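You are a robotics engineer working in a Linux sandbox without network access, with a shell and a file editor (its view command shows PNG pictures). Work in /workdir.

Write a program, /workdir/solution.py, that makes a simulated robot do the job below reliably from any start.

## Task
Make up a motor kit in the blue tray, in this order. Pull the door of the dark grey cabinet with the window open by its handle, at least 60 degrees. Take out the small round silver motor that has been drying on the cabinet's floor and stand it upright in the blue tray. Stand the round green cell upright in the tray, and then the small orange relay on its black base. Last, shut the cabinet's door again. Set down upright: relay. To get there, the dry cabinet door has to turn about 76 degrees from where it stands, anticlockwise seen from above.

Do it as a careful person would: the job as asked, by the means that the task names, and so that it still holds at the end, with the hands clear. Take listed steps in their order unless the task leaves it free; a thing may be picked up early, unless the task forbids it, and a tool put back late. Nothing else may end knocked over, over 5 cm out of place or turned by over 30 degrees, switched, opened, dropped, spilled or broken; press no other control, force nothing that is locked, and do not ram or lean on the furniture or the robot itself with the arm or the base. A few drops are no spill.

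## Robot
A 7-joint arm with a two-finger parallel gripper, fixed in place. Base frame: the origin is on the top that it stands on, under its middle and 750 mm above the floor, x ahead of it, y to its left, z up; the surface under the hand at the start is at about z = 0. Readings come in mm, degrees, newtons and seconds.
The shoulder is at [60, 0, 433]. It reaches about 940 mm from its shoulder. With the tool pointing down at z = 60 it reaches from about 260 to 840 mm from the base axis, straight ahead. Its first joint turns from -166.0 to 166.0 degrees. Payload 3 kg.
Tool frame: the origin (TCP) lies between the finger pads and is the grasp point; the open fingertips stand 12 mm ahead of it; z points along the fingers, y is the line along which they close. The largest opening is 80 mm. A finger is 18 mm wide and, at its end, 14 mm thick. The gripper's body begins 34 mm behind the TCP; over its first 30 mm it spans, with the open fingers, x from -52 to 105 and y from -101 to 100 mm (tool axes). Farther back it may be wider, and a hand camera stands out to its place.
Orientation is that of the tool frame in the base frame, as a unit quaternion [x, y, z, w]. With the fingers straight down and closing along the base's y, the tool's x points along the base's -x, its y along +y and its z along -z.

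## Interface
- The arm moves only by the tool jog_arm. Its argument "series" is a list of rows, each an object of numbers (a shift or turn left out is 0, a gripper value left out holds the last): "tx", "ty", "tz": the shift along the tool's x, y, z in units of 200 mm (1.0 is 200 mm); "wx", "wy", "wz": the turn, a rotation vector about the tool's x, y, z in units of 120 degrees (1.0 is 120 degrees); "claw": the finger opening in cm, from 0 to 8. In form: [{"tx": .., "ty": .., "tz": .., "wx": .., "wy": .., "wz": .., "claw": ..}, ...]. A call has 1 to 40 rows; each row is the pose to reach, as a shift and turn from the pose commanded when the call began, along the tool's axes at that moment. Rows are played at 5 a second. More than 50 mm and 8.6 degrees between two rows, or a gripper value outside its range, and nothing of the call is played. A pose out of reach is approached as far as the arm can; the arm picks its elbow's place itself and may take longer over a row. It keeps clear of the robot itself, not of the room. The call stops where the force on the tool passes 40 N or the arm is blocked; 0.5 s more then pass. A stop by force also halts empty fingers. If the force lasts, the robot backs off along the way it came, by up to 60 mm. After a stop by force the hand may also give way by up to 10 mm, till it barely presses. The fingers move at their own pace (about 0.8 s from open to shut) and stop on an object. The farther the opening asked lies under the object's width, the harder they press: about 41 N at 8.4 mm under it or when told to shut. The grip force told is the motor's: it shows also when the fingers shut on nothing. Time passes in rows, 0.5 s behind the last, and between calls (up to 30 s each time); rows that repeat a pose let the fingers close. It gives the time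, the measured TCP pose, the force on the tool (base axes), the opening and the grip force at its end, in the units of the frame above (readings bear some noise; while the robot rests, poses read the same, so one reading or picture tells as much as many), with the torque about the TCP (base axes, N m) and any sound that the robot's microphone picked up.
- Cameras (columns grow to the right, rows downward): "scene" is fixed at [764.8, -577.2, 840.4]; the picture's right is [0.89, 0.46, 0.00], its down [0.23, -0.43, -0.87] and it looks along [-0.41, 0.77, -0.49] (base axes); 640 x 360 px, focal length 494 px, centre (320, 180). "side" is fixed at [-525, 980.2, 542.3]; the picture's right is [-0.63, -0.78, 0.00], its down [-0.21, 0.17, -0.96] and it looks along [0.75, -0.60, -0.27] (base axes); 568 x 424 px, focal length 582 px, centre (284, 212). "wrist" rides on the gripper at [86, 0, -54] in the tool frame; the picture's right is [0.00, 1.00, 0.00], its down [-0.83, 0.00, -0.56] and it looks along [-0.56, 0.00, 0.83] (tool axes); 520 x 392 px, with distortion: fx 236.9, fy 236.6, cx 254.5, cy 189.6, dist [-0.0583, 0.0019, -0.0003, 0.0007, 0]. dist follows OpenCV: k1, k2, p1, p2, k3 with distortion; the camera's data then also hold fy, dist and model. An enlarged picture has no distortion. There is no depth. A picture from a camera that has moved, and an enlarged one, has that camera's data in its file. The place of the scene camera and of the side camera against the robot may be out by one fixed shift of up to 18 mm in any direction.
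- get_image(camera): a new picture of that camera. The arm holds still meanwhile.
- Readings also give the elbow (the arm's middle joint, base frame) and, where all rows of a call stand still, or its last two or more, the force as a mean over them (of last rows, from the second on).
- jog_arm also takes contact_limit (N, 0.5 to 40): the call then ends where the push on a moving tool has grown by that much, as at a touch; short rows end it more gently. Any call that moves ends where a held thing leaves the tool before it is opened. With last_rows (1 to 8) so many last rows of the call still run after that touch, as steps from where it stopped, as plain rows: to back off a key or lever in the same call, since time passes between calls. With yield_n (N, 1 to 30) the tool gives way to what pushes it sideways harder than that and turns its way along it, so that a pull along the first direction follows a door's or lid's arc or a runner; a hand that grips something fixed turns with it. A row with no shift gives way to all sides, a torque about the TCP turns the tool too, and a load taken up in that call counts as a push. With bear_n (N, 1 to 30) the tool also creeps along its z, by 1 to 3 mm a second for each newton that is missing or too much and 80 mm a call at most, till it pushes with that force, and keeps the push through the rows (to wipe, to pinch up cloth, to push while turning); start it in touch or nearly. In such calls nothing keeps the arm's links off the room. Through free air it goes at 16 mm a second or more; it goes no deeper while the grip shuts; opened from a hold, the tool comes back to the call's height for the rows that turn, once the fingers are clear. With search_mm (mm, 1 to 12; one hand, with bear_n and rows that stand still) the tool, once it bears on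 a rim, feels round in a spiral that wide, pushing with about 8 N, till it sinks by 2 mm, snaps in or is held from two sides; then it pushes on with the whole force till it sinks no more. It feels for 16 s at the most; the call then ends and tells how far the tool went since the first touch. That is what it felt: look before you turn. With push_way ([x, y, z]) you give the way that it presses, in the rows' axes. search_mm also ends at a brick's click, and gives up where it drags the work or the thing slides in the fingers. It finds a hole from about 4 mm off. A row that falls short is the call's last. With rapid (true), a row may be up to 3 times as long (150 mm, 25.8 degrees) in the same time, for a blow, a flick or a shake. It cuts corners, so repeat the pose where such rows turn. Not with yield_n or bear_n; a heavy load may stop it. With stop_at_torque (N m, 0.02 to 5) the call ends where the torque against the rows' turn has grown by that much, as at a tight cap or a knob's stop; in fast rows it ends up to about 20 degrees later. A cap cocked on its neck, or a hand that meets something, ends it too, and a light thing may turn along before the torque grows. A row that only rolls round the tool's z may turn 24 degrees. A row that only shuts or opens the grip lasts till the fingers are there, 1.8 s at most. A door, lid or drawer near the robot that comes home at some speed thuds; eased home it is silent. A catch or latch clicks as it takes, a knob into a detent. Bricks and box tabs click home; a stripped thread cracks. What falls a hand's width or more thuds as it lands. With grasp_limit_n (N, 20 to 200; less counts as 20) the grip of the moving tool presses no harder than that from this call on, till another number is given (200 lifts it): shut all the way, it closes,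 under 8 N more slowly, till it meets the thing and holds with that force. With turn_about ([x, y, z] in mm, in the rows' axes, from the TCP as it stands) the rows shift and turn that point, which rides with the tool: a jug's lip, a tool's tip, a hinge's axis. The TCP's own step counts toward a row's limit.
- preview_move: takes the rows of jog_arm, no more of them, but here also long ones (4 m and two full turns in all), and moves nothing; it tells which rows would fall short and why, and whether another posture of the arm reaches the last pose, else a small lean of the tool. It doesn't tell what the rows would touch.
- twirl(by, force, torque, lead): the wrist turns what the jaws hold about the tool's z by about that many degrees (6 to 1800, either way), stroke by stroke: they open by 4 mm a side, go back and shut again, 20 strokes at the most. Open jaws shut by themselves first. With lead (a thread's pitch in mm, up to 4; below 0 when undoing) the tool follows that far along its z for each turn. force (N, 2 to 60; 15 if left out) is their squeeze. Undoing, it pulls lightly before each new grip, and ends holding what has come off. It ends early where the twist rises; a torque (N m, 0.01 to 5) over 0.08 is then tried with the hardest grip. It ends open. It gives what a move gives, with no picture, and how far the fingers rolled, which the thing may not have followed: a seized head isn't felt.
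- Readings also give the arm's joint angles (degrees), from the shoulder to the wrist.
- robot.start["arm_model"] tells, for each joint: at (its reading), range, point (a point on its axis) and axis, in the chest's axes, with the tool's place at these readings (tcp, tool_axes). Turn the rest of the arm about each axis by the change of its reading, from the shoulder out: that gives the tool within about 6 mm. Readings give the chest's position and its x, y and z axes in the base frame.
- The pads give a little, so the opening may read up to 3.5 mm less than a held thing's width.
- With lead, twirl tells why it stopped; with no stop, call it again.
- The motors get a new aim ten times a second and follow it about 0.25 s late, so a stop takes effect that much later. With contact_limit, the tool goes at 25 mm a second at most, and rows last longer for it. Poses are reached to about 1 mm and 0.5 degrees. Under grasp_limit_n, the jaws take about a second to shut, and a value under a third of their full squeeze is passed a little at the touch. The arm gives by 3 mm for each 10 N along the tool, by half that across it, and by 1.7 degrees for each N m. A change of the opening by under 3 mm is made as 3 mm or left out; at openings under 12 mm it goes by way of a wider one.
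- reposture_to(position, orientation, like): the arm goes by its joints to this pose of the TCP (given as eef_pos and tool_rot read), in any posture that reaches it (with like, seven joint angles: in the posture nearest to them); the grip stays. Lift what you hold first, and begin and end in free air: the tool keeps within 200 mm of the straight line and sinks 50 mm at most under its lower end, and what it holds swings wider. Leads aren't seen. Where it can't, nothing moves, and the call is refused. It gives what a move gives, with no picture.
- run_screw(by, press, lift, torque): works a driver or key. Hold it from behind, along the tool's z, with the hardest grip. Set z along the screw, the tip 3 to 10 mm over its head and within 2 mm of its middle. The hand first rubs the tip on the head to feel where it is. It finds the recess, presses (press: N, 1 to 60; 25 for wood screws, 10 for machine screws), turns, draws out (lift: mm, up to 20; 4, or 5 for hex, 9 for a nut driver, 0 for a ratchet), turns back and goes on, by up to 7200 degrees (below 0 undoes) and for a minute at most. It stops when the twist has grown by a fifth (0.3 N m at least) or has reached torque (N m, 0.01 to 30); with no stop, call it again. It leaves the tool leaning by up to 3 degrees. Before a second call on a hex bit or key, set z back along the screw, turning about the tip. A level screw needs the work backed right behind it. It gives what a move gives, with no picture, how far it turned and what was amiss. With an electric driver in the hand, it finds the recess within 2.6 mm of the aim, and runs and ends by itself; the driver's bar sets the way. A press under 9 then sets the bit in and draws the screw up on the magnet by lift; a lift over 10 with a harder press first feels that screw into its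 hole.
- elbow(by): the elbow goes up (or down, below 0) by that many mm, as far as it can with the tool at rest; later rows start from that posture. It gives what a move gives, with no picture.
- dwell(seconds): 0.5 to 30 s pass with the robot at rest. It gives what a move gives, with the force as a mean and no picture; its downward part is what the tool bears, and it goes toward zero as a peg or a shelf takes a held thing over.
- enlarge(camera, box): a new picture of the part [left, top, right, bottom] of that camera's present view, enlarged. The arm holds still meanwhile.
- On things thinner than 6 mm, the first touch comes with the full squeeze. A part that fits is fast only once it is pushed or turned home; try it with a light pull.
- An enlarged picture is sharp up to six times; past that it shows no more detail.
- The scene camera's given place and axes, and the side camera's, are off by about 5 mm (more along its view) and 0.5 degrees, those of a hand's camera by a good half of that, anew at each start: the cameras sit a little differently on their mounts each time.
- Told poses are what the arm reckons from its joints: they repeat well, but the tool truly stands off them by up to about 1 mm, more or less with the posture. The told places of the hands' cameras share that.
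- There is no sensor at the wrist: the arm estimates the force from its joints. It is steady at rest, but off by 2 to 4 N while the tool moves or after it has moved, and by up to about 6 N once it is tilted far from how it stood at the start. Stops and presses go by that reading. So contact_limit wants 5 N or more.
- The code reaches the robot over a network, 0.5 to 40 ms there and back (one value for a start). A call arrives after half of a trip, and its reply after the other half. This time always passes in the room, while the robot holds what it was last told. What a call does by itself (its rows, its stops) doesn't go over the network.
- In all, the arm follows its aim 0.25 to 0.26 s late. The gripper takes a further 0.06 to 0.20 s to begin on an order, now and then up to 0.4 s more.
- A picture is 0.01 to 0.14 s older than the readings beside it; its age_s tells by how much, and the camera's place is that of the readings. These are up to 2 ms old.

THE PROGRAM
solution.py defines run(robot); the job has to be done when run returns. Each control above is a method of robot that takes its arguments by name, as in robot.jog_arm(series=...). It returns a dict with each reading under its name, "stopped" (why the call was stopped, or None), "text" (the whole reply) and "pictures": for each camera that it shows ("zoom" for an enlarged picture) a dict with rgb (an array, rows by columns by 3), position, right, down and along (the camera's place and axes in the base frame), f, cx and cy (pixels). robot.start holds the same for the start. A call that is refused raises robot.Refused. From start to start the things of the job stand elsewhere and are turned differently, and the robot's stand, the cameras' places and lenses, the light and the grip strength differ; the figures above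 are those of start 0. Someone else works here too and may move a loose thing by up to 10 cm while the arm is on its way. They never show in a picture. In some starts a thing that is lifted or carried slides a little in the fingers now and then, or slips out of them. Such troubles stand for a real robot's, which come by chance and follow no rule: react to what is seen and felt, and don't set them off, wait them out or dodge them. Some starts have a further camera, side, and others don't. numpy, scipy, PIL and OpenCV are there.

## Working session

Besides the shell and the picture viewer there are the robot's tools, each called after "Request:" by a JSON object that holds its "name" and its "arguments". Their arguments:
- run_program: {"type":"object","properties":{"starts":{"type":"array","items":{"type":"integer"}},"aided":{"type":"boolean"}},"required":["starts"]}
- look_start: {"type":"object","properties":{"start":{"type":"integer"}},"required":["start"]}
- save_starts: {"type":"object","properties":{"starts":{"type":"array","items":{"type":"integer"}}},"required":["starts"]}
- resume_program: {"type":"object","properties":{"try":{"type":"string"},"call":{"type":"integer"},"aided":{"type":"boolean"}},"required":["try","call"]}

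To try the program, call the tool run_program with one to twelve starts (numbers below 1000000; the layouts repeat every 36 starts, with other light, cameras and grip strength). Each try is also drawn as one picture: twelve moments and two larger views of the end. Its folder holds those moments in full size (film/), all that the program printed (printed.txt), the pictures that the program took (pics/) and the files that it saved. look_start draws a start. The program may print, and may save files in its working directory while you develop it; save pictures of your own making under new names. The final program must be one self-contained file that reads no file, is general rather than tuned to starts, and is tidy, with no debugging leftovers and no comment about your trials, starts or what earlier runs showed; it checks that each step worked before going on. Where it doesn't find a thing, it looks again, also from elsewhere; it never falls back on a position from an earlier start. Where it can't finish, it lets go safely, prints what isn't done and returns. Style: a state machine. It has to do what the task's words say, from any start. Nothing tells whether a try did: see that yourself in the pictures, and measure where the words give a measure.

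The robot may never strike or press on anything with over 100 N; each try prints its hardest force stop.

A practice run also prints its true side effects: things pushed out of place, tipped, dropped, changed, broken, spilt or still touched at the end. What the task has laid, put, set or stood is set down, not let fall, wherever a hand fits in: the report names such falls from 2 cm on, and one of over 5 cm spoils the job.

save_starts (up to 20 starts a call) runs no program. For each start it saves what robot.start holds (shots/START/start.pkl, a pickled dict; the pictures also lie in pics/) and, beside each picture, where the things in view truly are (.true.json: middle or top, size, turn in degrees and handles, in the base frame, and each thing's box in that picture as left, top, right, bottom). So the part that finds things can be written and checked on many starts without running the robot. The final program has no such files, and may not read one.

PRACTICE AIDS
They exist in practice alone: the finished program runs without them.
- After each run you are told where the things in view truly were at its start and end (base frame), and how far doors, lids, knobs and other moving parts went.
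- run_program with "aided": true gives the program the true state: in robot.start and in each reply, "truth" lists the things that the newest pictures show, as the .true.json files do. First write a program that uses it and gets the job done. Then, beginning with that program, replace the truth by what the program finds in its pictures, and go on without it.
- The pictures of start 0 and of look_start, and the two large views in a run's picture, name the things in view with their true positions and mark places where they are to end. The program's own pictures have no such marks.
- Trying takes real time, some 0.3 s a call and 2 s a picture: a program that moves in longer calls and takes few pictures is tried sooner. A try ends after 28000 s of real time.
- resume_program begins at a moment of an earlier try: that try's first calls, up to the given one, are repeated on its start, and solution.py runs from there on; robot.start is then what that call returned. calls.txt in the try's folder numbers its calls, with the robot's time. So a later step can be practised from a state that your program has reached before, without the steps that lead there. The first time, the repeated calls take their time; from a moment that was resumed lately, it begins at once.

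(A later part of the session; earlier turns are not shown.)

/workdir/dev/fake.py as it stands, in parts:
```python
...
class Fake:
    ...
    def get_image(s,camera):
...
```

View /workdir/dev/a.png

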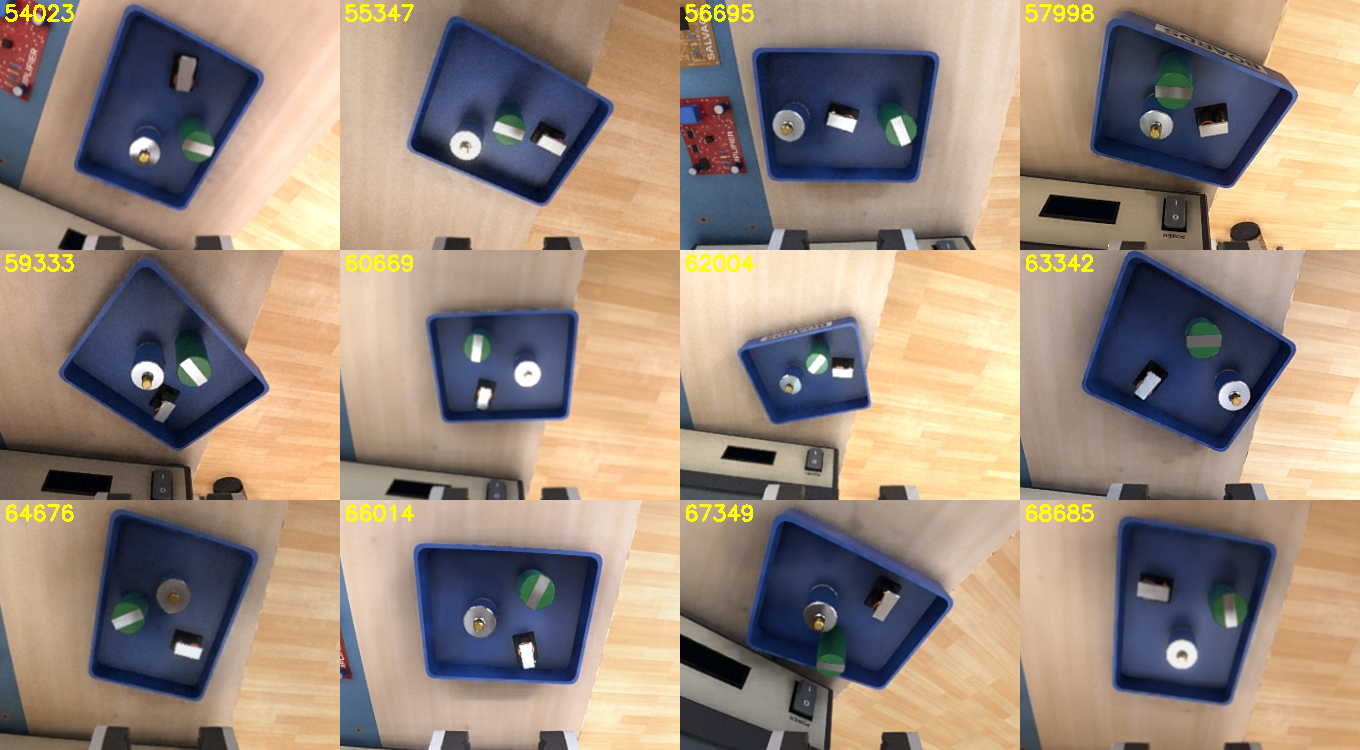

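Request:
{"name": "run_program", "arguments": {"starts": [90000,91479,92958,94435,95915,97394,98873,100353,101832,103311,104792,106271], "aided": false}}

```text
start 90000: the program ran to its end; ended at 336 s after 123 calls; force stops 0; side effects: none; picture: runs/031_start90000/film.png
truly, at the start (base frame, mm): dry cabinet door middle [504.0, 445.0, 250.0], turned to 0.0 degrees (shut 0.0, open 92.0); damp motor middle [502.0, 502.0, 125.0], turned -135.0 degrees; blue board tray top [368.0, 460.0, 3.0], turned -132.0 degrees; cell with a tab middle [345.0, 320.0, 25.0], turned -153.0 degrees; open relay middle [412.0, 278.0, 13.0], turned 63.0 degrees; hot air wand middle [619.0, -18.0, 225.0], turned -135.0 degrees; soldering iron middle [802.0, 164.0, 223.0], turned -135.0 degrees; hot air wand lead middle [587.0, -73.0, 119.0]; hot air station heat knob middle [569.0, 34.0, 60.0], turned to 0.0 degrees (shut 0.0, open 120.0); hot air station power switch middle [629.0, 88.0, 40.0], turned to -7.0 degrees (shut -7.0, open 7.0); wire spool middle [689.0, 513.0, 307.0], turned -45.0 degrees; soldering iron lead middle [773.0, 113.0, 118.0]
truly, at the end (base frame, mm): dry cabinet door middle [504.0, 445.0, 250.0], turned to 0.0 degrees (shut 0.0, open 92.0); damp motor middle [368.0, 461.0, 28.0], turned -136.0 degrees; blue board tray top [368.0, 460.0, 3.0], turned -132.0 degrees; cell with a tab middle [376.0, 422.0, 28.0], turned 129.0 degrees; open relay middle [338.0, 426.0, 16.0], turned -149.0 degrees; blue board tray middle [368.0, 460.0, 15.0], turned -132.0 degrees; dry cabinet power switch middle [409.0, 543.0, 45.0], turned to -7.0 degrees (shut -7.0, open 7.0); amplifier board middle [495.0, 269.0, 7.0], turned -135.0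 degrees; dry cabinet middle [612.0, 548.0, 200.0], turned -45.0 degrees; circuit board middle [583.0, 619.0, 285.0], turned -45.0 degrees; salvage board middle [417.0, 191.0, 7.0], turned -135.0 degrees; sleeved cell pack middle [573.0, 205.0, 10.0], turned -135.0 degrees; power resistor middle [342.0, 117.0, 5.0], turned -139.0 degrees; wire spool middle [689.0, 513.0, 307.0], turned -45.0 degrees; washed board middle [488.0, 120.0, 1.0], turned -135.0 degrees
truly, parts that move: dry cabinet door turns from 0 (shut) to 92 (open) degrees: 0 at the start, 0 to 75.8 on the way, 0 at the end; hot air station heat knob turns from 0 (shut) to 120 (open) degrees: 0 at the start, 0 to 0 on the way, 0 at the end; hot air station power switch turns from -7 (shut) to 7 (open) degrees: -7 at the start, -7 to -7 on the way, -7 at the end; dry cabinet power switch turns from -7 (shut) to 7 (open) degrees: -7 at the start, -7 to -7 on the way, -7 at the end; test jig clamp lid turns from 0 (shut) to 100 (open) degrees: -0 at the start, -0 to -0 on the way, -0 at the end; power supply power switch turns from -7 (shut) to 7 (open) degrees: -7 at the start, -7 to -7 on the way, -7 at the end; power supply voltage knob turns from 0 (shut) to 180 (open) degrees: 0 at the start, 0 to 0 on the way, 0 at the end; soldering station heat knob turns from 0 (shut) to 120 (open) degrees: 0 at the start, 0 to 0 on the way, 0 at the end
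The kit stands in the tray and the door is shut.

start 91479: the program ran to its end; ended at 344 s after 123 calls; force stops 0; side effects: none; picture: runs/031_start91479/film.png
truly, at the start (base frame, mm): dry cabinet door middle [539.0, 480.0, 250.0], turned to 0.0 degrees (shut 0.0, open 92.0); damp motor middle [537.0, 538.0, 125.0], turned -135.0 degrees; blue board tray top [281.0, 245.0, 3.0], turned 129.0 degrees; cell with a tab middle [440.0, 310.0, 25.0], turned -36.0 degrees; open relay middle [242.0, 375.0, 13.0], turned 157.0 degrees; hot air wand middle [654.0, 18.0, 225.0], turned -135.0 degrees; soldering iron middle [838.0, 199.0, 223.0], turned -135.0 degrees; hot air wand lead middle [623.0, -38.0, 119.0]; hot air station heat knob middle [605.0, 70.0, 60.0], turned to 0.0 degrees (shut 0.0, open 120.0)
truly, at the end (base frame, mm): dry cabinet door middle [539.0, 480.0, 250.0], turned to 0.0 degrees (shut 0.0, open 92.0); damp motor middle [268.0, 259.0, 28.0], turned 145.0 degrees; blue board tray top [282.0, 245.0, 3.0], turned 129.0 degrees; cell with a tab middle [309.0, 209.0, 28.0], turned -70.0 degrees; open relay middle [254.0, 223.0, 16.0], turned 38.0 degrees; blue board tray middle [282.0, 245.0, 15.0], turned 129.0 degrees; power resistor middle [378.0, 152.0, 5.0], turned -139.0 degrees; salvage board middle [453.0, 226.0, 7.0], turned -135.0 degrees; test jig clamp lid middle [342.0, 12.0, 55.0], turned to -0.0 degrees (shut 0.0, open 100.0); amplifier board middle [530.0, 304.0, 7.0], turned -135.0 degrees; test jig middle [346.0, 7.0, 20.0], turned -135.0 degrees; washed board middle [523.0, 156.0, 1.0], turned -135.0 degrees; lamp module middle [191.0, -21.0, 4.0], turned -135.0 degrees; sleeved cell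 pack middle [608.0, 241.0, 10.0], turned -135.0 degrees; dry cabinet power switch middle [444.0, 579.0, 45.0], turned to -7.0 degrees (shut -7.0, open 7.0); hot air station heat knob middle [605.0, 70.0, 60.0], turned to 0.0 degrees (shut 0.0, open 120.0)
truly, parts that move: dry cabinet door turns from 0 (shut) to 92 (open) degrees: 0 at the start, 0 to 76.2 on the way, 0 at the end; hot air station heat knob turns from 0 (shut) to 120 (open) degrees: 0 at the start, 0 to 0 on the way, 0 at the end; dry cabinet power switch turns from -7 (shut) to 7 (open) degrees: -7 at the start, -7 to -7 on the way, -7 at the end; test jig clamp lid turns from 0 (shut) to 100 (open) degrees: -0 at the start, -0 to -0 on the way, -0 at the end; hot air station power switch turns from -7 (shut) to 7 (open) degrees: -7 at the start, -7 to -7 on the way, -7 at the end; power supply power switch turns from -7 (shut) to 7 (open) degrees: -7 at the start, -7 to -7 on the way, -7 at the end; power supply voltage knob turns from 0 (shut) to 180 (open) degrees: 0 at the start, 0 to 0 on the way, 0 at the end; soldering station heat knob turns from 0 (shut) to 120 (open) degrees: 0 at the start, 0 to 0 on the way, 0 at the end
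The kit stands in the tray and the door is shut.

start 92958: the program ran to its end; ended at 335 s after 121 calls; force stops 0; side effects: none; picture: runs/031_start92958/film.png
truly, at the start (base frame, mm): dry cabinet door middle [504.0, 445.0, 250.0], turned to 0.0 degrees (shut 0.0, open 92.0); damp motor middle [502.0, 502.0, 125.0], turned -135.0 degrees; blue board tray top [345.0, 413.0, 3.0], turned 47.0 degrees; cell with a tab middle [127.0, 296.0, 25.0], turned -12.0 degrees; open relay middle [469.0, 357.0, 13.0], turned 80.0 degrees; blue board tray middle [345.0, 413.0, 15.0], turned 47.0 degrees; circuit board middle [583.0, 619.0, 285.0], turned -45.0 degrees
truly, at the end (base frame, mm): dry cabinet door middle [504.0, 445.0, 250.0], turned to 0.0 degrees (shut 0.0, open 92.0); damp motor middle [365.0, 432.0, 28.0], turned 152.0 degrees; blue board tray top [345.0, 414.0, 3.0], turned 47.0 degrees; cell with a tab middle [353.0, 376.0, 28.0], turned -103.0 degrees; open relay middle [310.0, 416.0, 16.0], turned 154.0 degrees; blue board tray middle [345.0, 414.0, 15.0], turned 47.0 degrees; dry cabinet power switch middle [409.0, 543.0, 45.0], turned to -7.0 degrees (shut -7.0, open 7.0); amplifier board middle [495.0, 269.0, 7.0], turned -135.0 degrees; dry cabinet middle [612.0, 548.0, 200.0], turned -45.0 degrees; circuit board middle [583.0, 619.0, 285.0], turned -45.0 degrees; salvage board middle [417.0, 191.0, 7.0], turned -135.0 degrees; wire spool middle [689.0, 513.0, 307.0], turned -45.0 degrees; power resistor middle [342.0, 117.0, 5.0], turned -139.0 degrees; sleeved cell pack middle [573.0, 205.0, 10.0], turned -135.0 degrees; washed board middle [488.0, 120.0, 1.0], turned -135.0 degrees
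truly, parts that move: dry cabinet door turns from 0 (shut) to 92 (open) degrees: 0 at the start, 0 to 76 on the way, 0 at the end; dry cabinet power switch turns from -7 (shut) to 7 (open) degrees: -7 at the start, -7 to -7 on the way, -7 at the end; hot air station heat knob turns from 0 (shut) to 120 (open) degrees: 0 at the start, 0 to 0 on the way, 0 at the end; test jig clamp lid turns from 0 (shut) to 100 (open) degrees: -0 at the start, -0 to -0 on the way, -0 at the end; hot air station power switch turns from -7 (shut) to 7 (open) degrees: -7 at the start, -7 to -7 on the way, -7 at the end; soldering station heat knob turns from 0 (shut) to 120 (open) degrees: 0 at the start, 0 to 0 on the way, 0 at the end; soldering station power switch turns from -7 (shut) to 7 (open) degrees: -7 at the start, -7 to -7 on the way, -7 at the end
The kit stands in the tray and the door is shut.

start 94435: the program ran to its end; ended at 383 s after 155 calls; force stops 0; side effects: none; picture: runs/031_start94435/film.png
truly, at the start (base frame, mm): dry cabinet door middle [504.0, 445.0, 250.0], turned to 0.0 degrees (shut 0.0, open 92.0); damp motor middle [502.0, 502.0, 125.0], turned -135.0 degrees; blue board tray top [392.0, 418.0, 3.0], turned -142.0 degrees; cell with a tab middle [194.0, 331.0, 25.0], turned 17.0 degrees; open relay middle [260.0, 286.0, 13.0], turned -37.0 degrees; hot air wand middle [619.0, -18.0, 225.0], turned -135.0 degrees; hot air wand lead middle [587.0, -73.0, 119.0]; soldering iron middle [802.0, 164.0, 223.0], turned -135.0 degrees; hot air station heat knob middle [569.0, 34.0, 60.0], turned to 0.0 degrees (shut 0.0, open 120.0); hot air station middle [654.0, -10.0, 100.0], turned -135.0 degrees
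truly, at the end (base frame, mm): dry cabinet door middle [504.0, 445.0, 250.0], turned to 0.0 degrees (shut 0.0, open 92.0); damp motor middle [430.0, 446.0, 28.0], turned 170.0 degrees; blue board tray top [392.0, 418.0, 3.0], turned -142.0 degrees; cell with a tab middle [357.0, 391.0, 28.0], turned 13.0 degrees; open relay middle [394.0, 419.0, 16.0], turned 23.0 degrees; blue board tray middle [392.0, 418.0, 15.0], turned -142.0 degrees; dry cabinet power switch middle [409.0, 543.0, 45.0], turned to -7.0 degrees (shut -7.0, open 7.0); amplifier board middle [495.0, 269.0, 7.0], turned -135.0 degrees; salvage board middle [417.0, 191.0, 7.0], turned -135.0 degrees; dry cabinet middle [612.0, 548.0, 200.0], turned -45.0 degrees; sleeved cell pack middle [573.0, 205.0, 10.0], turned -135.0 degrees; power resistor middle [342.0, 117.0, 5.0], turned -139.0 degrees; washed board middle [488.0, 120.0, 1.0], turned -135.0 degrees; wire spool middle [689.0, 513.0, 307.0], turned -45.0 degrees; hot air station power switch middle [629.0, 88.0, 40.0], turned to -7.0 degrees (shut -7.0, open 7.0); hot air station heat knob middle [569.0, 34.0, 60.0], turned to 0.0 degrees (shut 0.0, open 120.0)
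truly, parts that move: dry cabinet door turns from 0 (shut) to 92 (open) degrees: 0 at the start, 0 to 76 on the way, 0 at the end; hot air station heat knob turns from 0 (shut) to 120 (open) degrees: 0 at the start, 0 to 0 on the way, 0 at the end; dry cabinet power switch turns from -7 (shut) to 7 (open) degrees: -7 at the start, -7 to -7 on the way, -7 at the end; test jig clamp lid turns from 0 (shut) to 100 (open) degrees: -0 at the start, -0 to -0 on the way, -0 at the end; power supply power switch turns from -7 (shut) to 7 (open) degrees: -7 at the start, -7 to -7 on the way, -7 at the end; power supply voltage knob turns from 0 (shut) to 180 (open) degrees: 0 at the start, 0 to 0 on the way, 0 at the end; hot air station power switch turns from -7 (shut) to 7 (open) degrees: -7 at the start, -7 to -7 on the way, -7 at the end; soldering station heat knob turns from 0 (shut) to 120 (open) degrees: 0 at the start, 0 to 0 on the way, 0 at the end
pick: the motor is no longer where it was
The kit stands in the tray and the door is shut.

start 95915: the program ran to its end; ended at 378 s after 143 calls; force stops 0; side effects: none; picture: runs/031_start95915/film.png
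truly, at the start (base frame, mm): dry cabinet door middle [721.0, -42.0, 250.0], turned to 0.0 degrees (shut 0.0, open 92.0); damp motor middle [760.0, 0.0, 125.0], turned -180.0 degrees; blue board tray top [610.0, 58.0, 3.0], turned -22.0 degrees; cell with a tab middle [459.0, 34.0, 25.0], turned -109.0 degrees; open relay middle [265.0, 122.0, 13.0], turned -170.0 degrees
truly, at the end (base frame, mm): dry cabinet door middle [721.0, -42.0, 250.0], turned to 0.0 degrees (shut 0.0, open 92.0); damp motor middle [610.0, 58.0, 28.0], turned 149.0 degrees; blue board tray top [611.0, 58.0, 3.0], turned -22.0 degrees; cell with a tab middle [601.0, 94.0, 28.0], turned -147.0 degrees; open relay middle [654.0, 40.0, 16.0], turned -7.0 degrees; blue board tray middle [611.0, 58.0, 15.0], turned -22.0 degrees; dry cabinet power switch middle [723.0, 95.0, 45.0], turned to -7.0 degrees (shut -7.0, open 7.0); amplifier board middle [590.0, -160.0, 7.0], turned 180.0 degrees; salvage board middle [480.0, -160.0, 7.0], turned 180.0 degrees; dry cabinet middle [870.0, -45.0, 200.0], turned -90.0 degrees; power resistor middle [375.0, -160.0, 5.0], turned 176.0 degrees; sleeved cell pack middle [600.0, -260.0, 10.0], turned 180.0 degrees; washed board middle [480.0, -260.0, 1.0], turned 180.0 degrees; wire spool middle [900.0, -125.0, 307.0], turned -90.0 degrees
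truly, parts that move: dry cabinet door turns from 0 (shut) to 92 (open) degrees: 0 at the start, 0 to 75.9 on the way, 0 at the end; dry cabinet power switch turns from -7 (shut) to 7 (open) degrees: -7 at the start, -7 to -7 on the way, -7 at the end; hot air station heat knob turns from 0 (shut) to 120 (open) degrees: 0 at the start, 0 to 0 on the way, 0 at the end; test jig clamp lid turns from 0 (shut) to 100 (open) degrees: -0 at the start, -0 to -0 on the way, -0 at the end; hot air station power switch turns from -7 (shut) to 7 (open) degrees: -7 at the start, -7 to -7 on the way, -7 at the end; power supply power switch turns from -7 (shut) to 7 (open) degrees: -7 at the start, -7 to -7 on the way, -7 at the end; soldering station heat knob turns from 0 (shut) to 120 (open) degrees: 0 at the start, 0 to 0 on the way, 0 at the end; soldering station power switch turns from -7 (shut) to 7 (open) degrees: -7 at the start, -7 to -7 on the way, -7 at the end
pick: what the jaws held has slipped
The kit stands in the tray and the door is shut.

start 97394: the program ran to its end; ended at 346 s after 125 calls; force stops 0; side effects: none; picture: runs/031_start97394/film.png
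truly, at the start (base frame, mm): dry cabinet door middle [771.0, -42.0, 250.0], turned to 0.0 degrees (shut 0.0, open 92.0); damp motor middle [810.0, 0.0, 125.0], turned 180.0 degrees; blue board tray top [662.0, 37.0, 3.0], turned -89.0 degrees; cell with a tab middle [315.0, 48.0, 25.0], turned -28.0 degrees; open relay middle [406.0, 125.0, 13.0], turned 92.0 degrees; hot air wand middle [525.0, -450.0, 225.0], turned -180.0 degrees; hot air wand lead middle [463.0, -467.0, 119.0]; test jig clamp lid middle [300.0, -233.0, 55.0], turned to -0.0 degrees (shut 0.0, open 100.0); black meter probe middle [131.0, -450.0, 170.0], turned -179.0 degrees; power supply power switch middle [337.0, -383.0, 40.0], turned to -7.0 degrees (shut -7.0, open 7.0); hot air station heat knob middle [527.0, -379.0, 60.0], turned to 0.0 degrees (shut 0.0, open 120.0); power supply voltage knob middle [270.0, -378.0, 52.0], turned to 0.0 degrees (shut 0.0, open 180.0); test jig middle [300.0, -240.0, 20.0], turned 180.0 degrees; power supply middle [275.0, -470.0, 65.0], turned 180.0 degrees; power resistor middle [425.0, -160.0, 5.0], turned 176.0 degrees
truly, at the end (base frame, mm): dry cabinet door middle [771.0, -42.0, 250.0], turned to 0.0 degrees (shut 0.0, open 92.0); damp motor middle [663.0, 10.0, 28.0], turned 141.0 degrees; blue board tray top [662.0, 37.0, 3.0], turned -89.0 degrees; cell with a tab middle [629.0, 35.0, 28.0], turned 128.0 degrees; open relay middle [658.0, 57.0, 16.0], turned 62.0 degrees; blue board tray middle [662.0, 37.0, 15.0], turned -89.0 degrees; dry cabinet power switch middle [773.0, 95.0, 45.0], turned to -7.0 degrees (shut -7.0, open 7.0); amplifier board middle [640.0, -160.0, 7.0], turned 180.0 degrees; salvage board middle [530.0, -160.0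, 7.0], turned 180.0 degrees; dry cabinet middle [920.0, -45.0, 200.0], turned -90.0 degrees; power resistor middle [425.0, -160.0, 5.0], turned 176.0 degrees; sleeved cell pack middle [650.0, -260.0, 10.0], turned 180.0 degrees; washed board middle [530.0, -260.0, 1.0], turned 180.0 degrees; hot air station power switch middle [607.0, -384.0, 40.0], turned to -7.0 degrees (shut -7.0, open 7.0); hot air station heat knob middle [527.0, -379.0, 60.0], turned to 0.0 degrees (shut 0.0, open 120.0); test jig clamp lid middle [300.0, -233.0, 55.0], turned to -0.0 degrees (shut 0.0, open 100.0)
truly, parts that move: dry cabinet door turns from 0 (shut) to 92 (open) degrees: 0 at the start, 0 to 75.7 on the way, 0 at the end; test jig clamp lid turns from 0 (shut) to 100 (open) degrees: -0 at the start, -0 to -0 on the way, -0 at the end; power supply power switch turns from -7 (shut) to 7 (open) degrees: -7 at the start, -7 to -7 on the way, -7 at the end; hot air station heat knob turns from 0 (shut) to 120 (open) degrees: 0 at the start, 0 to 0 on the way, 0 at the end; power supply voltage knob turns from 0 (shut) to 180 (open) degrees: 0 at the start, 0 to 0 on the way, 0 at the end; dry cabinet power switch turns from -7 (shut) to 7 (open) degrees: -7 at the start, -7 to -7 on the way, -7 at the end; hot air station power switch turns from -7 (shut) to 7 (open) degrees: -7 at the start, -7 to -7 on the way, -7 at the end; soldering station heat knob turns from 0 (shut) to 120 (open) degrees: 0 at the start, 0 to 0 on the way, 0 at the end
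The kit stands in the tray and the door is shut.

start 98873: the program ran to its end; ended at 577 s after 213 calls; force stops 0; side effects: damp motor was dropped, not set down; damp motor was let fall 6 cm into its place; picture: runs/031_start98873/film.png
truly, at the start (base frame, mm): dry cabinet door middle [515.0, -575.0, 250.0], turned to 0.0 degrees (shut 0.0, open 92.0); damp motor middle [573.0, -573.0, 125.0], turned 135.0 degrees; blue board tray top [378.0, -373.0, 3.0], turned -103.0 degrees; cell with a tab middle [154.0, -506.0, 25.0], turned -66.0 degrees; open relay middle [212.0, -177.0, 13.0], turned 130.0 degrees
truly, at the end (base frame, mm): dry cabinet door middle [515.0, -575.0, 250.0], turned to 0.0 degrees (shut 0.0, open 92.0); damp motor middle [413.0, -358.0, 28.0], turned -177.0 degrees; blue board tray top [383.0, -369.0, 3.0], turned -104.0 degrees; cell with a tab middle [394.0, -326.0, 28.0], turned -123.0 degrees; open relay middle [376.0, -391.0, 16.0], turned -150.0 degrees; blue board tray middle [383.0, -369.0, 15.0], turned -104.0 degrees; salvage board middle [262.0, -488.0, 7.0], turned 135.0 degrees; amplifier board middle [339.0, -566.0, 7.0], turned 135.0 degrees; dry cabinet power switch middle [614.0, -480.0, 45.0], turned to -7.0 degrees (shut -7.0, open 7.0); power resistor middle [187.0, -413.0, 5.0], turned 131.0 degrees; washed board middle [191.0, -559.0, 1.0], turned 135.0 degrees; sleeved cell pack middle [276.0, -643.0, 10.0], turned 135.0 degrees; test jig clamp lid middle [47.0, -377.0, 55.0], turned to -0.0 degrees (shut 0.0, open 100.0); test jig middle [42.0, -382.0, 20.0], turned 135.0 degrees; dry cabinet middle [619.0, -682.0, 200.0], turned -135.0 degrees; hot air station heat knob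 middle [105.0, -640.0, 60.0], turned to 0.0 degrees (shut 0.0, open 120.0)
truly, parts that move: dry cabinet door turns from 0 (shut) to 92 (open) degrees: 0 at the start, 0 to 76 on the way, 0 at the end; dry cabinet power switch turns from -7 (shut) to 7 (open) degrees: -7 at the start, -7 to -7 on the way, -7 at the end; hot air station heat knob turns from 0 (shut) to 120 (open) degrees: 0 at the start, 0 to 0 on the way, 0 at the end; test jig clamp lid turns from 0 (shut) to 100 (open) degrees: -0 at the start, -0 to -0 on the way, -0 at the end; power supply power switch turns from -7 (shut) to 7 (open) degrees: -7 at the start, -7 to -7 on the way, -7 at the end; power supply voltage knob turns from 0 (shut) to 180 (open) degrees: 0 at the start, 0 to 0 on the way, 0 at the end; hot air station power switch turns from -7 (shut) to 7 (open) degrees: -7 at the start, -7 to -7 on the way, -7 at the end; soldering station heat knob turns from 0 (shut) to 120 (open) degrees: 0 at the start, 0 to 0 on the way, 0 at the end
pick: the motor is no longer where it was
carry: what the jaws held has slipped
pick: what the jaws held has slipped
The kit stands in the tray and the door is shut.

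start 100353: the program ran to its end; ended at 345 s after 133 calls; force stops 0; side effects: none; picture: runs/031_start100353/film.png
truly, at the start (base frame, mm): dry cabinet door middle [671.0, -42.0, 250.0], turned to 0.0 degrees (shut 0.0, open 92.0); damp motor middle [710.0, 0.0, 125.0], turned 180.0 degrees; blue board tray top [585.0, -17.0, 3.0], turned -105.0 degrees; cell with a tab middle [353.0, 85.0, 25.0], turned 128.0 degrees; open relay middle [289.0, 56.0, 13.0], turned -45.0 degrees; hot air wand middle [425.0, -450.0, 225.0], turned -180.0 degrees; soldering iron middle [683.0, -452.0, 223.0], turned -180.0 degrees; hot air station heat knob middle [427.0, -379.0, 60.0], turned to 0.0 degrees (shut 0.0, open 120.0); hot air wand lead middle [363.0, -467.0, 119.0]; hot air station power switch middle [507.0, -383.0, 40.0], turned to -7.0 degrees (shut -7.0, open 7.0); sleeved cell pack middle [550.0, -260.0, 10.0], turned 180.0 degrees; washed board middle [430.0, -260.0, 1.0], turned 180.0 degrees; salvage board middle [430.0, -160.0, 7.0], turned 180.0 degrees; wire spool middle [850.0, -125.0, 307.0], turned -90.0 degrees; amplifier board middle [540.0, -160.0, 7.0], turned 180.0 degrees; soldering iron lead middle [626.0, -467.0, 118.0]
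truly, at the end (base frame, mm): dry cabinet door middle [671.0, -42.0, 250.0], turned to 0.0 degrees (shut 0.0, open 92.0); damp motor middle [593.0, 5.0, 28.0], turned 141.0 degrees; blue board tray top [585.0, -17.0, 3.0], turned -105.0 degrees; cell with a tab middle [554.0, -8.0, 28.0], turned -1.0 degrees; open relay middle [574.0, -60.0, 16.0], turned 59.0 degrees; blue board tray middle [585.0, -17.0, 15.0], turned -105.0 degrees; dry cabinet power switch middle [673.0, 95.0, 45.0], turned to -7.0 degrees (shut -7.0, open 7.0); amplifier board middle [540.0, -160.0, 7.0], turned 180.0 degrees; salvage board middle [430.0, -160.0, 7.0], turned 180.0 degrees; dry cabinet middle [820.0, -45.0, 200.0], turned -90.0 degrees; sleeved cell pack middle [550.0, -260.0, 10.0], turned 180.0 degrees; circuit board middle [850.0, 25.0, 285.0], turned -90.0 degrees; washed board middle [430.0, -260.0, 1.0], turned 180.0 degrees; power resistor middle [325.0, -160.0, 5.0], turned 176.0 degrees; wire spool middle [850.0, -125.0, 307.0], turned -90.0 degrees; soldering station heat knob middle [692.0, -379.0, 60.0], turned to 0.0 degrees (shut 0.0, open 120.0)
truly, parts that move: dry cabinet door turns from 0 (shut) to 92 (open) degrees: 0 at the start, 0 to 76 on the way, 0 at the end; hot air station heat knob turns from 0 (shut) to 120 (open) degrees: 0 at the start, 0 to 0 on the way, 0 at the end; hot air station power switch turns from -7 (shut) to 7 (open) degrees: -7 at the start, -7 to -7 on the way, -7 at the end; dry cabinet power switch turns from -7 (shut) to 7 (open) degrees: -7 at the start, -7 to -7 on the way, -7 at the end; test jig clamp lid turns from 0 (shut) to 100 (open) degrees: -0 at the start, -0 to -0 on the way, -0 at the end; power supply power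 switch turns from -7 (shut) to 7 (open) degrees: -7 at the start, -7 to -7 on the way, -7 at the end; power supply voltage knob turns from 0 (shut) to 180 (open) degrees: 0 at the start, 0 to 0 on the way, 0 at the end; soldering station heat knob turns from 0 (shut) to 120 (open) degrees: 0 at the start, 0 to 0 on the way, 0 at the end
The kit stands in the tray and the door is shut.

start 101832: the program ran to its end; ended at 420 s after 148 calls; force stops 0; side effects: none; picture: runs/031_start101832/film.png
truly, at the start (base frame, mm): dry cabinet door middle [671.0, -42.0, 250.0], turned to 0.0 degrees (shut 0.0, open 92.0); damp motor middle [710.0, 0.0, 125.0], turned 180.0 degrees; blue board tray top [467.0, 67.0, 3.0], turned -65.0 degrees; cell with a tab middle [209.0, -135.0, 25.0], turned -127.0 degrees; open relay middle [311.0, -31.0, 13.0], turned 47.0 degrees; hot air wand middle [425.0, -450.0, 225.0], turned -180.0 degrees; hot air wand lead middle [363.0, -467.0, 119.0]; hot air station heat knob middle [427.0, -379.0, 60.0], turned to 0.0 degrees (shut 0.0, open 120.0); soldering iron middle [683.0, -452.0, 223.0], turned -180.0 degrees; test jig clamp lid middle [200.0, -233.0, 55.0], turned to -0.0 degrees (shut 0.0, open 100.0); hot air station power switch middle [507.0, -383.0, 40.0], turned to -7.0 degrees (shut -7.0, open 7.0); washed board middle [430.0, -260.0, 1.0], turned 180.0 degrees; hot air station middle [455.0, -470.0, 100.0], turned 180.0 degrees; salvage board middle [430.0, -160.0, 7.0], turned 180.0 degrees; power resistor middle [325.0, -160.0, 5.0], turned 176.0 degrees; power supply power switch middle [237.0, -383.0, 40.0], turned to -7.0 degrees (shut -7.0, open 7.0)
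truly, at the end (base frame, mm): dry cabinet door middle [671.0, -42.0, 250.0], turned to 0.0 degrees (shut 0.0, open 92.0); damp motor middle [471.0, 38.0, 28.0], turned 43.0 degrees; blue board tray top [467.0, 67.0, 3.0], turned -65.0 degrees; cell with a tab middle [494.0, 79.0, 28.0], turned -126.0 degrees; open relay middle [429.0, 74.0, 16.0], turned 11.0 degrees; blue board tray middle [467.0, 67.0, 15.0], turned -65.0 degrees; dry cabinet power switch middle [673.0, 95.0, 45.0], turned to -7.0 degrees (shut -7.0, open 7.0); amplifier board middle [540.0, -160.0, 7.0], turned 180.0 degrees; salvage board middle [430.0, -160.0, 7.0], turned 180.0 degrees; power resistor middle [325.0, -160.0, 5.0], turned 176.0 degrees; dry cabinet middle [820.0, -45.0, 200.0], turned -90.0 degrees; sleeved cell pack middle [550.0, -260.0, 10.0], turned 180.0 degrees; washed board middle [430.0, -260.0, 1.0], turned 180.0 degrees; circuit board middle [850.0, 25.0, 285.0], turned -90.0 degrees; test jig clamp lid middle [200.0, -233.0, 55.0], turned to -0.0 degrees (shut 0.0, open 100.0); wire spool middle [850.0, -125.0, 307.0], turned -90.0 degrees
truly, parts that move: dry cabinet door turns from 0 (shut) to 92 (open) degrees: 0 at the start, 0 to 88.1 on the way, 0 at the end; hot air station heat knob turns from 0 (shut) to 120 (open) degrees: 0 at the start, 0 to 0 on the way, 0 at the end; test jig clamp lid turns from 0 (shut) to 100 (open) degrees: -0 at the start, -0 to -0 on the way, -0 at the end; hot air station power switch turns from -7 (shut) to 7 (open) degrees: -7 at the start, -7 to -7 on the way, -7 at the end; power supply power switch turns from -7 (shut) to 7 (open) degrees: -7 at the start, -7 to -7 on the way, -7 at the end; dry cabinet power switch turns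 from -7 (shut) to 7 (open) degrees: -7 at the start, -7 to -7 on the way, -7 at the end; power supply voltage knob turns from 0 (shut) to 180 (open) degrees: 0 at the start, 0 to 0 on the way, 0 at the end; soldering station heat knob turns from 0 (shut) to 120 (open) degrees: 0 at the start, 0 to 0 on the way, 0 at the end
pick: the jaws shut to 0 mm, not to 16 mm
The kit stands in the tray and the door is shut.

start 103311: the program ran to its end; ended at 381 s after 148 calls; force stops 0; side effects: none; picture: runs/031_start103311/film.png
truly, at the start (base frame, mm): dry cabinet door middle [621.0, -42.0, 250.0], turned to 0.0 degrees (shut 0.0, open 92.0); damp motor middle [660.0, 0.0, 125.0], turned 180.0 degrees; blue board tray top [484.0, 63.0, 3.0], turned -5.0 degrees; cell with a tab middle [331.0, -33.0, 25.0], turned -168.0 degrees; open relay middle [348.0, 120.0, 13.0], turned 22.0 degrees
truly, at the end (base frame, mm): dry cabinet door middle [621.0, -42.0, 250.0], turned to 0.0 degrees (shut 0.0, open 92.0); damp motor middle [483.0, 84.0, 28.0], turned -112.0 degrees; blue board tray top [452.0, 65.0, 3.0], turned -20.0 degrees; cell with a tab middle [407.0, 81.0, 28.0], turned -99.0 degrees; open relay middle [441.0, 37.0, 16.0], turned 84.0 degrees; blue board tray middle [452.0, 65.0, 15.0], turned -20.0 degrees; dry cabinet power switch middle [623.0, 95.0, 45.0], turned to -7.0 degrees (shut -7.0, open 7.0); amplifier board middle [490.0, -160.0, 7.0], turned 180.0 degrees; salvage board middle [380.0, -160.0, 7.0], turned 180.0 degrees; dry cabinet middle [770.0, -45.0, 200.0], turned -90.0 degrees; power resistor middle [275.0, -160.0, 5.0], turned 176.0 degrees; sleeved cell pack middle [500.0, -260.0, 10.0], turned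 180.0 degrees; washed board middle [380.0, -260.0, 1.0], turned 180.0 degrees; wire spool middle [800.0, -125.0, 307.0], turned -90.0 degrees
truly, parts that move: dry cabinet door turns from 0 (shut) to 92 (open) degrees: 0 at the start, 0 to 76.1 on the way, 0 at the end; hot air station heat knob turns from 0 (shut) to 120 (open) degrees: 0 at the start, 0 to 0 on the way, 0 at the end; hot air station power switch turns from -7 (shut) to 7 (open) degrees: -7 at the start, -7 to -7 on the way, -7 at the end; dry cabinet power switch turns from -7 (shut) to 7 (open) degrees: -7 at the start, -7 to -7 on the way, -7 at the end; test jig clamp lid turns from 0 (shut) to 100 (open) degrees: -0 at the start, -0 to -0 on the way, -0 at the end; power supply power switch turns from -7 (shut) to 7 (open) degrees: -7 at the start, -7 to -7 on the way, -7 at the end; soldering station heat knob turns from 0 (shut) to 120 (open) degrees: 0 at the start, 0 to 0 on the way, 0 at the end; soldering station power switch turns from -7 (shut) to 7 (open) degrees: -7 at the start, -7 to -7 on the way, -7 at the end
carry: what the jaws held has slipped
The kit stands in the tray and the door is shut.

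start 104792: the program ran to its end; ended at 398 s after 154 calls; force stops 0; side effects: none; picture: runs/031_start104792/film.png
truly, at the start (base frame, mm): dry cabinet door middle [574.0, 516.0, 250.0], turned to 0.0 degrees (shut 0.0, open 92.0); damp motor middle [573.0, 573.0, 125.0], turned -135.0 degrees; blue board tray top [491.0, 426.0, 3.0], turned -131.0 degrees; cell with a tab middle [265.0, 351.0, 25.0], turned 113.0 degrees; open relay middle [194.0, 292.0, 13.0], turned 74.0 degrees
truly, at the end (base frame, mm): dry cabinet door middle [574.0, 516.0, 250.0], turned to 0.0 degrees (shut 0.0, open 92.0); damp motor middle [504.0, 440.0, 28.0], turned 165.0 degrees; blue board tray top [491.0, 426.0, 3.0], turned -131.0 degrees; cell with a tab middle [452.0, 428.0, 28.0], turned -178.0 degrees; open relay middle [497.0, 389.0, 16.0], turned 124.0 degrees; blue board tray middle [491.0, 426.0, 15.0], turned -131.0 degrees; amplifier board middle [566.0, 340.0, 7.0], turned -135.0 degrees; salvage board middle [488.0, 262.0, 7.0], turned -135.0 degrees; dry cabinet power switch middle [479.0, 614.0, 45.0], turned to -7.0 degrees (shut -7.0, open 7.0); sleeved cell pack middle [643.0, 276.0, 10.0], turned -135.0 degrees; power resistor middle [413.0, 187.0, 5.0], turned -139.0 degrees; washed board middle [559.0, 191.0, 1.0], turned -135.0 degrees; dry cabinet middle [682.0, 619.0, 200.0], turned -45.0 degrees; circuit board middle [654.0, 690.0, 285.0], turned -45.0 degrees; wire spool middle [760.0, 584.0, 307.0], turned -45.0 degrees; hot air station power switch middle [700.0, 158.0, 40.0], turned to -7.0 degrees (shut -7.0, open 7.0)
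truly, parts that move: dry cabinet door turns from 0 (shut) to 92 (open) degrees: 0 at the start, 0 to 75.9 on the way, 0 at the end; dry cabinet power switch turns from -7 (shut) to 7 (open) degrees: -7 at the start, -7 to -7 on the way, -7 at the end; hot air station heat knob turns from 0 (shut) to 120 (open) degrees: 0 at the start, 0 to 0 on the way, 0 at the end; test jig clamp lid turns from 0 (shut) to 100 (open) degrees: -0 at the start, -0 to -0 on the way, -0 at the end; power supply power switch turns from -7 (shut) to 7 (open) degrees: -7 at the start, -7 to -7 on the way, -7 at the end; power supply voltage knob turns from 0 (shut) to 180 (open) degrees: 0 at the start, 0 to 0 on the way, 0 at the end; hot air station power switch turns from -7 (shut) to 7 (open) degrees: -7 at the start, -7 to -7 on the way, -7 at the end; soldering station heat knob turns from 0 (shut) to 120 (open) degrees: 0 at the start, 0 to 0 on the way, 0 at the end
pick: what the jaws held has slipped
The kit stands in the tray and the door is shut.

start 106271: the program ran to its end; ended at 329 s after 124 calls; force stops 0; side effects: none; picture: runs/031_start106271/film.png
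truly, at the start (base frame, mm): dry cabinet door middle [671.0, -42.0, 250.0], turned to 0.0 degrees (shut 0.0, open 92.0); damp motor middle [710.0, 0.0, 125.0], turned 180.0 degrees; blue board tray top [564.0, -9.0, 3.0], turned 49.0 degrees; cell with a tab middle [356.0, -15.0, 25.0], turned 98.0 degrees; open relay middle [287.0, 84.0, 13.0], turned 107.0 degrees; hot air wand middle [425.0, -450.0, 225.0], turned -180.0 degrees; hot air wand lead middle [363.0, -467.0, 119.0]; hot air station heat knob middle [427.0, -379.0, 60.0], turned to 0.0 degrees (shut 0.0, open 120.0); hot air station middle [455.0, -470.0, 100.0], turned 180.0 degrees; soldering iron middle [683.0, -452.0, 223.0], turned -180.0 degrees; power supply power switch middle [237.0, -383.0, 40.0], turned to -7.0 degrees (shut -7.0, open 7.0); hot air station power switch middle [507.0, -383.0, 40.0], turned to -7.0 degrees (shut -7.0, open 7.0); test jig clamp lid middle [200.0, -233.0, 55.0], turned to -0.0 degrees (shut 0.0, open 100.0); power supply voltage knob middle [170.0, -378.0, 52.0], turned to 0.0 degrees (shut 0.0, open 180.0); washed board middle [430.0, -260.0, 1.0], turned 180.0 degrees; hot air station plug middle [395.0, -632.0, 125.0], turned 180.0 degrees
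truly, at the end (base frame, mm): dry cabinet door middle [671.0, -42.0, 250.0], turned to 0.0 degrees (shut 0.0, open 92.0); damp motor middle [581.0, 6.0, 28.0], turned 129.0 degrees; blue board tray top [564.0, -9.0, 3.0], turned 49.0 degrees; cell with a tab middle [541.0, 8.0, 28.0], turned -174.0 degrees; open relay middle [533.0, -44.0, 16.0], turned 66.0 degrees; blue board tray middle [564.0, -9.0, 15.0], turned 49.0 degrees; dry cabinet power switch middle [673.0, 95.0, 45.0], turned to -7.0 degrees (shut -7.0, open 7.0); amplifier board middle [540.0, -160.0, 7.0], turned 180.0 degrees; salvage board middle [430.0, -160.0, 7.0], turned 180.0 degrees; dry cabinet middle [820.0, -45.0, 200.0], turned -90.0 degrees; sleeved cell pack middle [550.0, -260.0, 10.0], turned 180.0 degrees; power resistor middle [325.0, -160.0, 5.0], turned 176.0 degrees; washed board middle [430.0, -260.0, 1.0], turned 180.0 degrees; circuit board middle [850.0, 25.0, 285.0], turned -90.0 degrees; hot air station power switch middle [507.0, -383.0, 40.0], turned to -7.0 degrees (shut -7.0, open 7.0); soldering station heat knob middle [692.0, -379.0, 60.0], turned to 0.0 degrees (shut 0.0, open 120.0)
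truly, parts that move: dry cabinet door turns from 0 (shut) to 92 (open) degrees: 0 at the start, 0 to 76.2 on the way, 0 at the end; hot air station heat knob turns from 0 (shut) to 120 (open) degrees: 0 at the start, 0 to 0 on the way, 0 at the end; power supply power switch turns from -7 (shut) to 7 (open) degrees: -7 at the start, -7 to -7 on the way, -7 at the end; hot air station power switch turns from -7 (shut) to 7 (open) degrees: -7 at the start, -7 to -7 on the way, -7 at the end; test jig clamp lid turns from 0 (shut) to 100 (open) degrees: -0 at the start, -0 to -0 on the way, -0 at the end; power supply voltage knob turns from 0 (shut) to 180 (open) degrees: 0 at the start, 0 to 0 on the way, 0 at the end; dry cabinet power switch turns from -7 (shut) to 7 (open) degrees: -7 at the start, -7 to -7 on the way, -7 at the end; soldering station heat knob turns from 0 (shut) to 120 (open) degrees: 0 at the start, 0 to 0 on the way, 0 at the end
The kit stands in the tray and the door is shut.
```

```bash
cd /workdir; awk '{printf "%s:%s:%s ", $1,$2,substr($4,1,3)} NR%14==0{print ""}' runs/031_start98873/calls.txt | head -12; ls runs/031_start98873/pics | grep png | tr '\n' ' '; cat dev/strip.py | head -20
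```

```text
1:16.1:rep 2:17.5:rep 3:18.5:rep 4:18.5:get 5:41.0:rep 6:42.7:rep 7:42.7:get 8:45.1:rep 9:46.7:rep 10:46.8:get 11:63.2:rep 12:63.2:get 13:86.4:jog 14:88.5:rep 
15:89.8:rep 16:92.4:jog 17:93.7:jog 18:95.4:jog 19:97.2:jog 20:98.9:jog 21:100.6:jog 22:102.4:jog 23:104.1:jog 24:106.6:jog 25:108.9:jog 26:110.4:jog 27:112.7:rep 28:113.9:rep 
29:115.4:rep 30:116.9:rep 31:118.0:rep 32:118.1:get 33:122.2:jog 34:132.6:rep 35:132.6:get 36:135.8:jog 37:137.9:rep 38:137.9:get 39:140.1:rep 40:140.2:get 41:140.2:enl 42:146.6:jog 
43:151.4:rep 44:153.3:rep 45:155.0:rep 46:156.1:rep 47:156.1:get 48:159.1:jog 49:160.4:jog 50:165.0:jog 51:171.8:jog 52:171.9:get 53:173.4:rep 54:174.7:rep 55:176.0:rep 56:177.6:rep 
57:180.8:jog 58:182.3:rep 59:182.3:get 60:189.7:rep 61:191.7:rep 62:191.7:get 63:191.8:enl 64:222.7:jog 65:224.7:rep 66:224.7:get 67:227.1:jog 68:229.1:jog 69:230.2:jog 70:231.6:jog 
71:234.9:jog 72:237.5:rep 73:239.9:rep 74:239.9:get 75:247.0:rep 76:249.0:rep 77:249.1:get 78:249.1:enl 79:254.8:jog 80:258.5:rep 81:258.5:get 82:262.1:jog 83:263.3:jog 84:265.4:jog 
85:271.3:jog 86:271.3:get 87:278.5:jog 88:279.6:jog 89:281.1:jog 90:282.2:jog 91:283.9:jog 92:285.5:rep 93:286.8:rep 94:288.2:rep 95:288.2:get 96:293.6:rep 97:295.6:rep 98:296.6:rep 
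99:297.7:rep 100:297.8:get 101:301.3:rep 102:303.7:rep 103:305.3:rep 104:305.3:get 105:305.4:enl 106:311.6:jog 107:324.4:rep 108:325.8:rep 109:327.3:rep 110:329.1:rep 111:330.1:rep 112:330.1:get 
113:333.6:jog 114:334.9:jog 115:337.1:jog 116:347.9:rep 117:349.0:rep 118:350.0:rep 119:351.0:rep 120:352.0:rep 121:353.1:rep 122:354.2:rep 123:355.3:rep 124:356.6:rep 125:357.7:rep 126:358.9:rep 
127:359.9:rep 128:360.9:rep 129:361.9:rep 130:363.0:rep 131:364.0:rep 132:365.1:rep 133:366.3:rep 134:367.2:rep 135:367.2:get 136:374.8:jog 137:375.9:jog 138:377.4:jog 139:378.7:jog 140:380.6:jog 
141:383.2:rep 142:385.7:rep 143:385.7:get 144:392.4:rep 145:394.5:rep 146:396.7:rep 147:396.7:get 148:402.8:jog 149:412.3:rep 150:414.8:rep 151:417.3:rep 152:419.3:rep 153:419.3:get 154:422.9:jog 
155:424.2:jog 156:426.3:jog 157:428.3:jog 158:430.4:rep 159:432.4:rep 160:432.4:get 161:440.2:rep 162:443.1:rep 163:443.1:get 164:463.9:jog 165:473.3:rep 166:476.1:rep 167:479.0:rep 168:479.1:get 
000_scene.png 000_side.png 000_wrist.png 005_wrist.png 009_wrist.png 013_wrist.png 016_wrist.png 041_wrist.png 046_wrist.png 049_wrist.png 052_wrist.png 053_zoom.png 060_wrist.png 067_wrist.png 075_wrist.png 078_wrist.png 079_zoom.png 083_wrist.png 092_wrist.png 096_wrist.png 097_zoom.png 100_wrist.png 106_wrist.png 116_wrist.png 122_wrist.png 126_wrist.png 127_zoom.png 136_wrist.png 161_wrist.png 170_wrist.png 174_wrist.png 181_wrist.png 188_wrist.png 192_wrist.png 198_wrist.png 205_wrist.png 212_wrist.png 243_wrist.png 246_wrist.png import sys,glob,cv2,numpy as np
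# strip.py run_dir from to [cols]  -> montage of the program's pictures
d=sys.argv[1]; a,b=int(sys.argv[2]),int(sys.argv[3]); c=int(sys.argv[4]) if len(sys.argv)>4 else 4
F=sorted(f for f in glob.glob('/workdir/runs/%s/pics/*.png'%d) if 'wrist' in f or 'zoom' in f)[a:b]
ims=[]
for k,f in enumerate(F):
    im=cv2.resize(cv2.imread(f),(340,256),interpolation=cv2.INTER_AREA); cv2.putText(im,'%d %s'%(a+k,f.split('/')[-1][:-4]),(4,16),0,.5,(0,255,255),2); ims.append(im)
while len(ims)%c: ims.append(ims[0]*0)
cv2.imwrite(sys.argv[5] if len(sys.argv)>5 else '/workdir/dev/a.png',np.vstack([np.hstack(ims[k:k+c]) for k in range(0,len(ims),c)]))
```

```bash
cd /workdir && python dev/strip.py 031_start98873 9 24 5
```

```text
(no output)
```

View /workdir/dev/a.png

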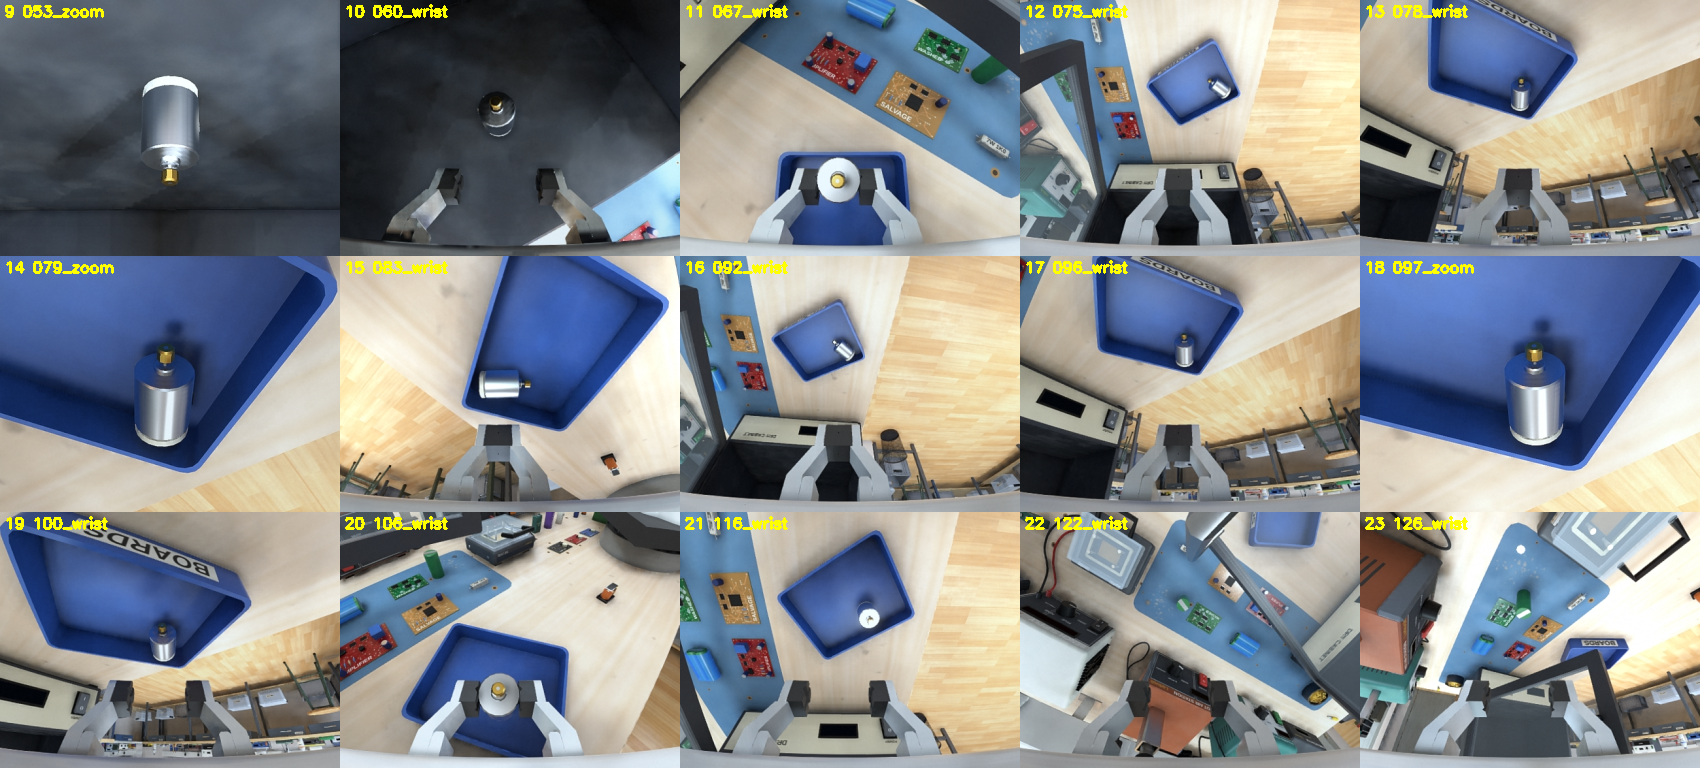

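```bash
cd /workdir && cat > solution.py <<'EOF'
import numpy as np
from scipy.spatial.transform import Rotation
def run(robot):
    r=robot.start; print(r['text'][:700])
    R=Rotation.from_quat(r['tool_rot']).as_matrix(); print('lean',np.degrees(np.arccos(-R[2,2])),R.round(2).tolist())
    p=robot.get_image(camera='wrist')
    for t in p.get('truth',[]):
        if 'motor' in t['name']: print(t, 'in tool', ((np.array(t['centre'])-r['eef_pos'])@R).round(1))
EOF
```

```text
(no output)
```

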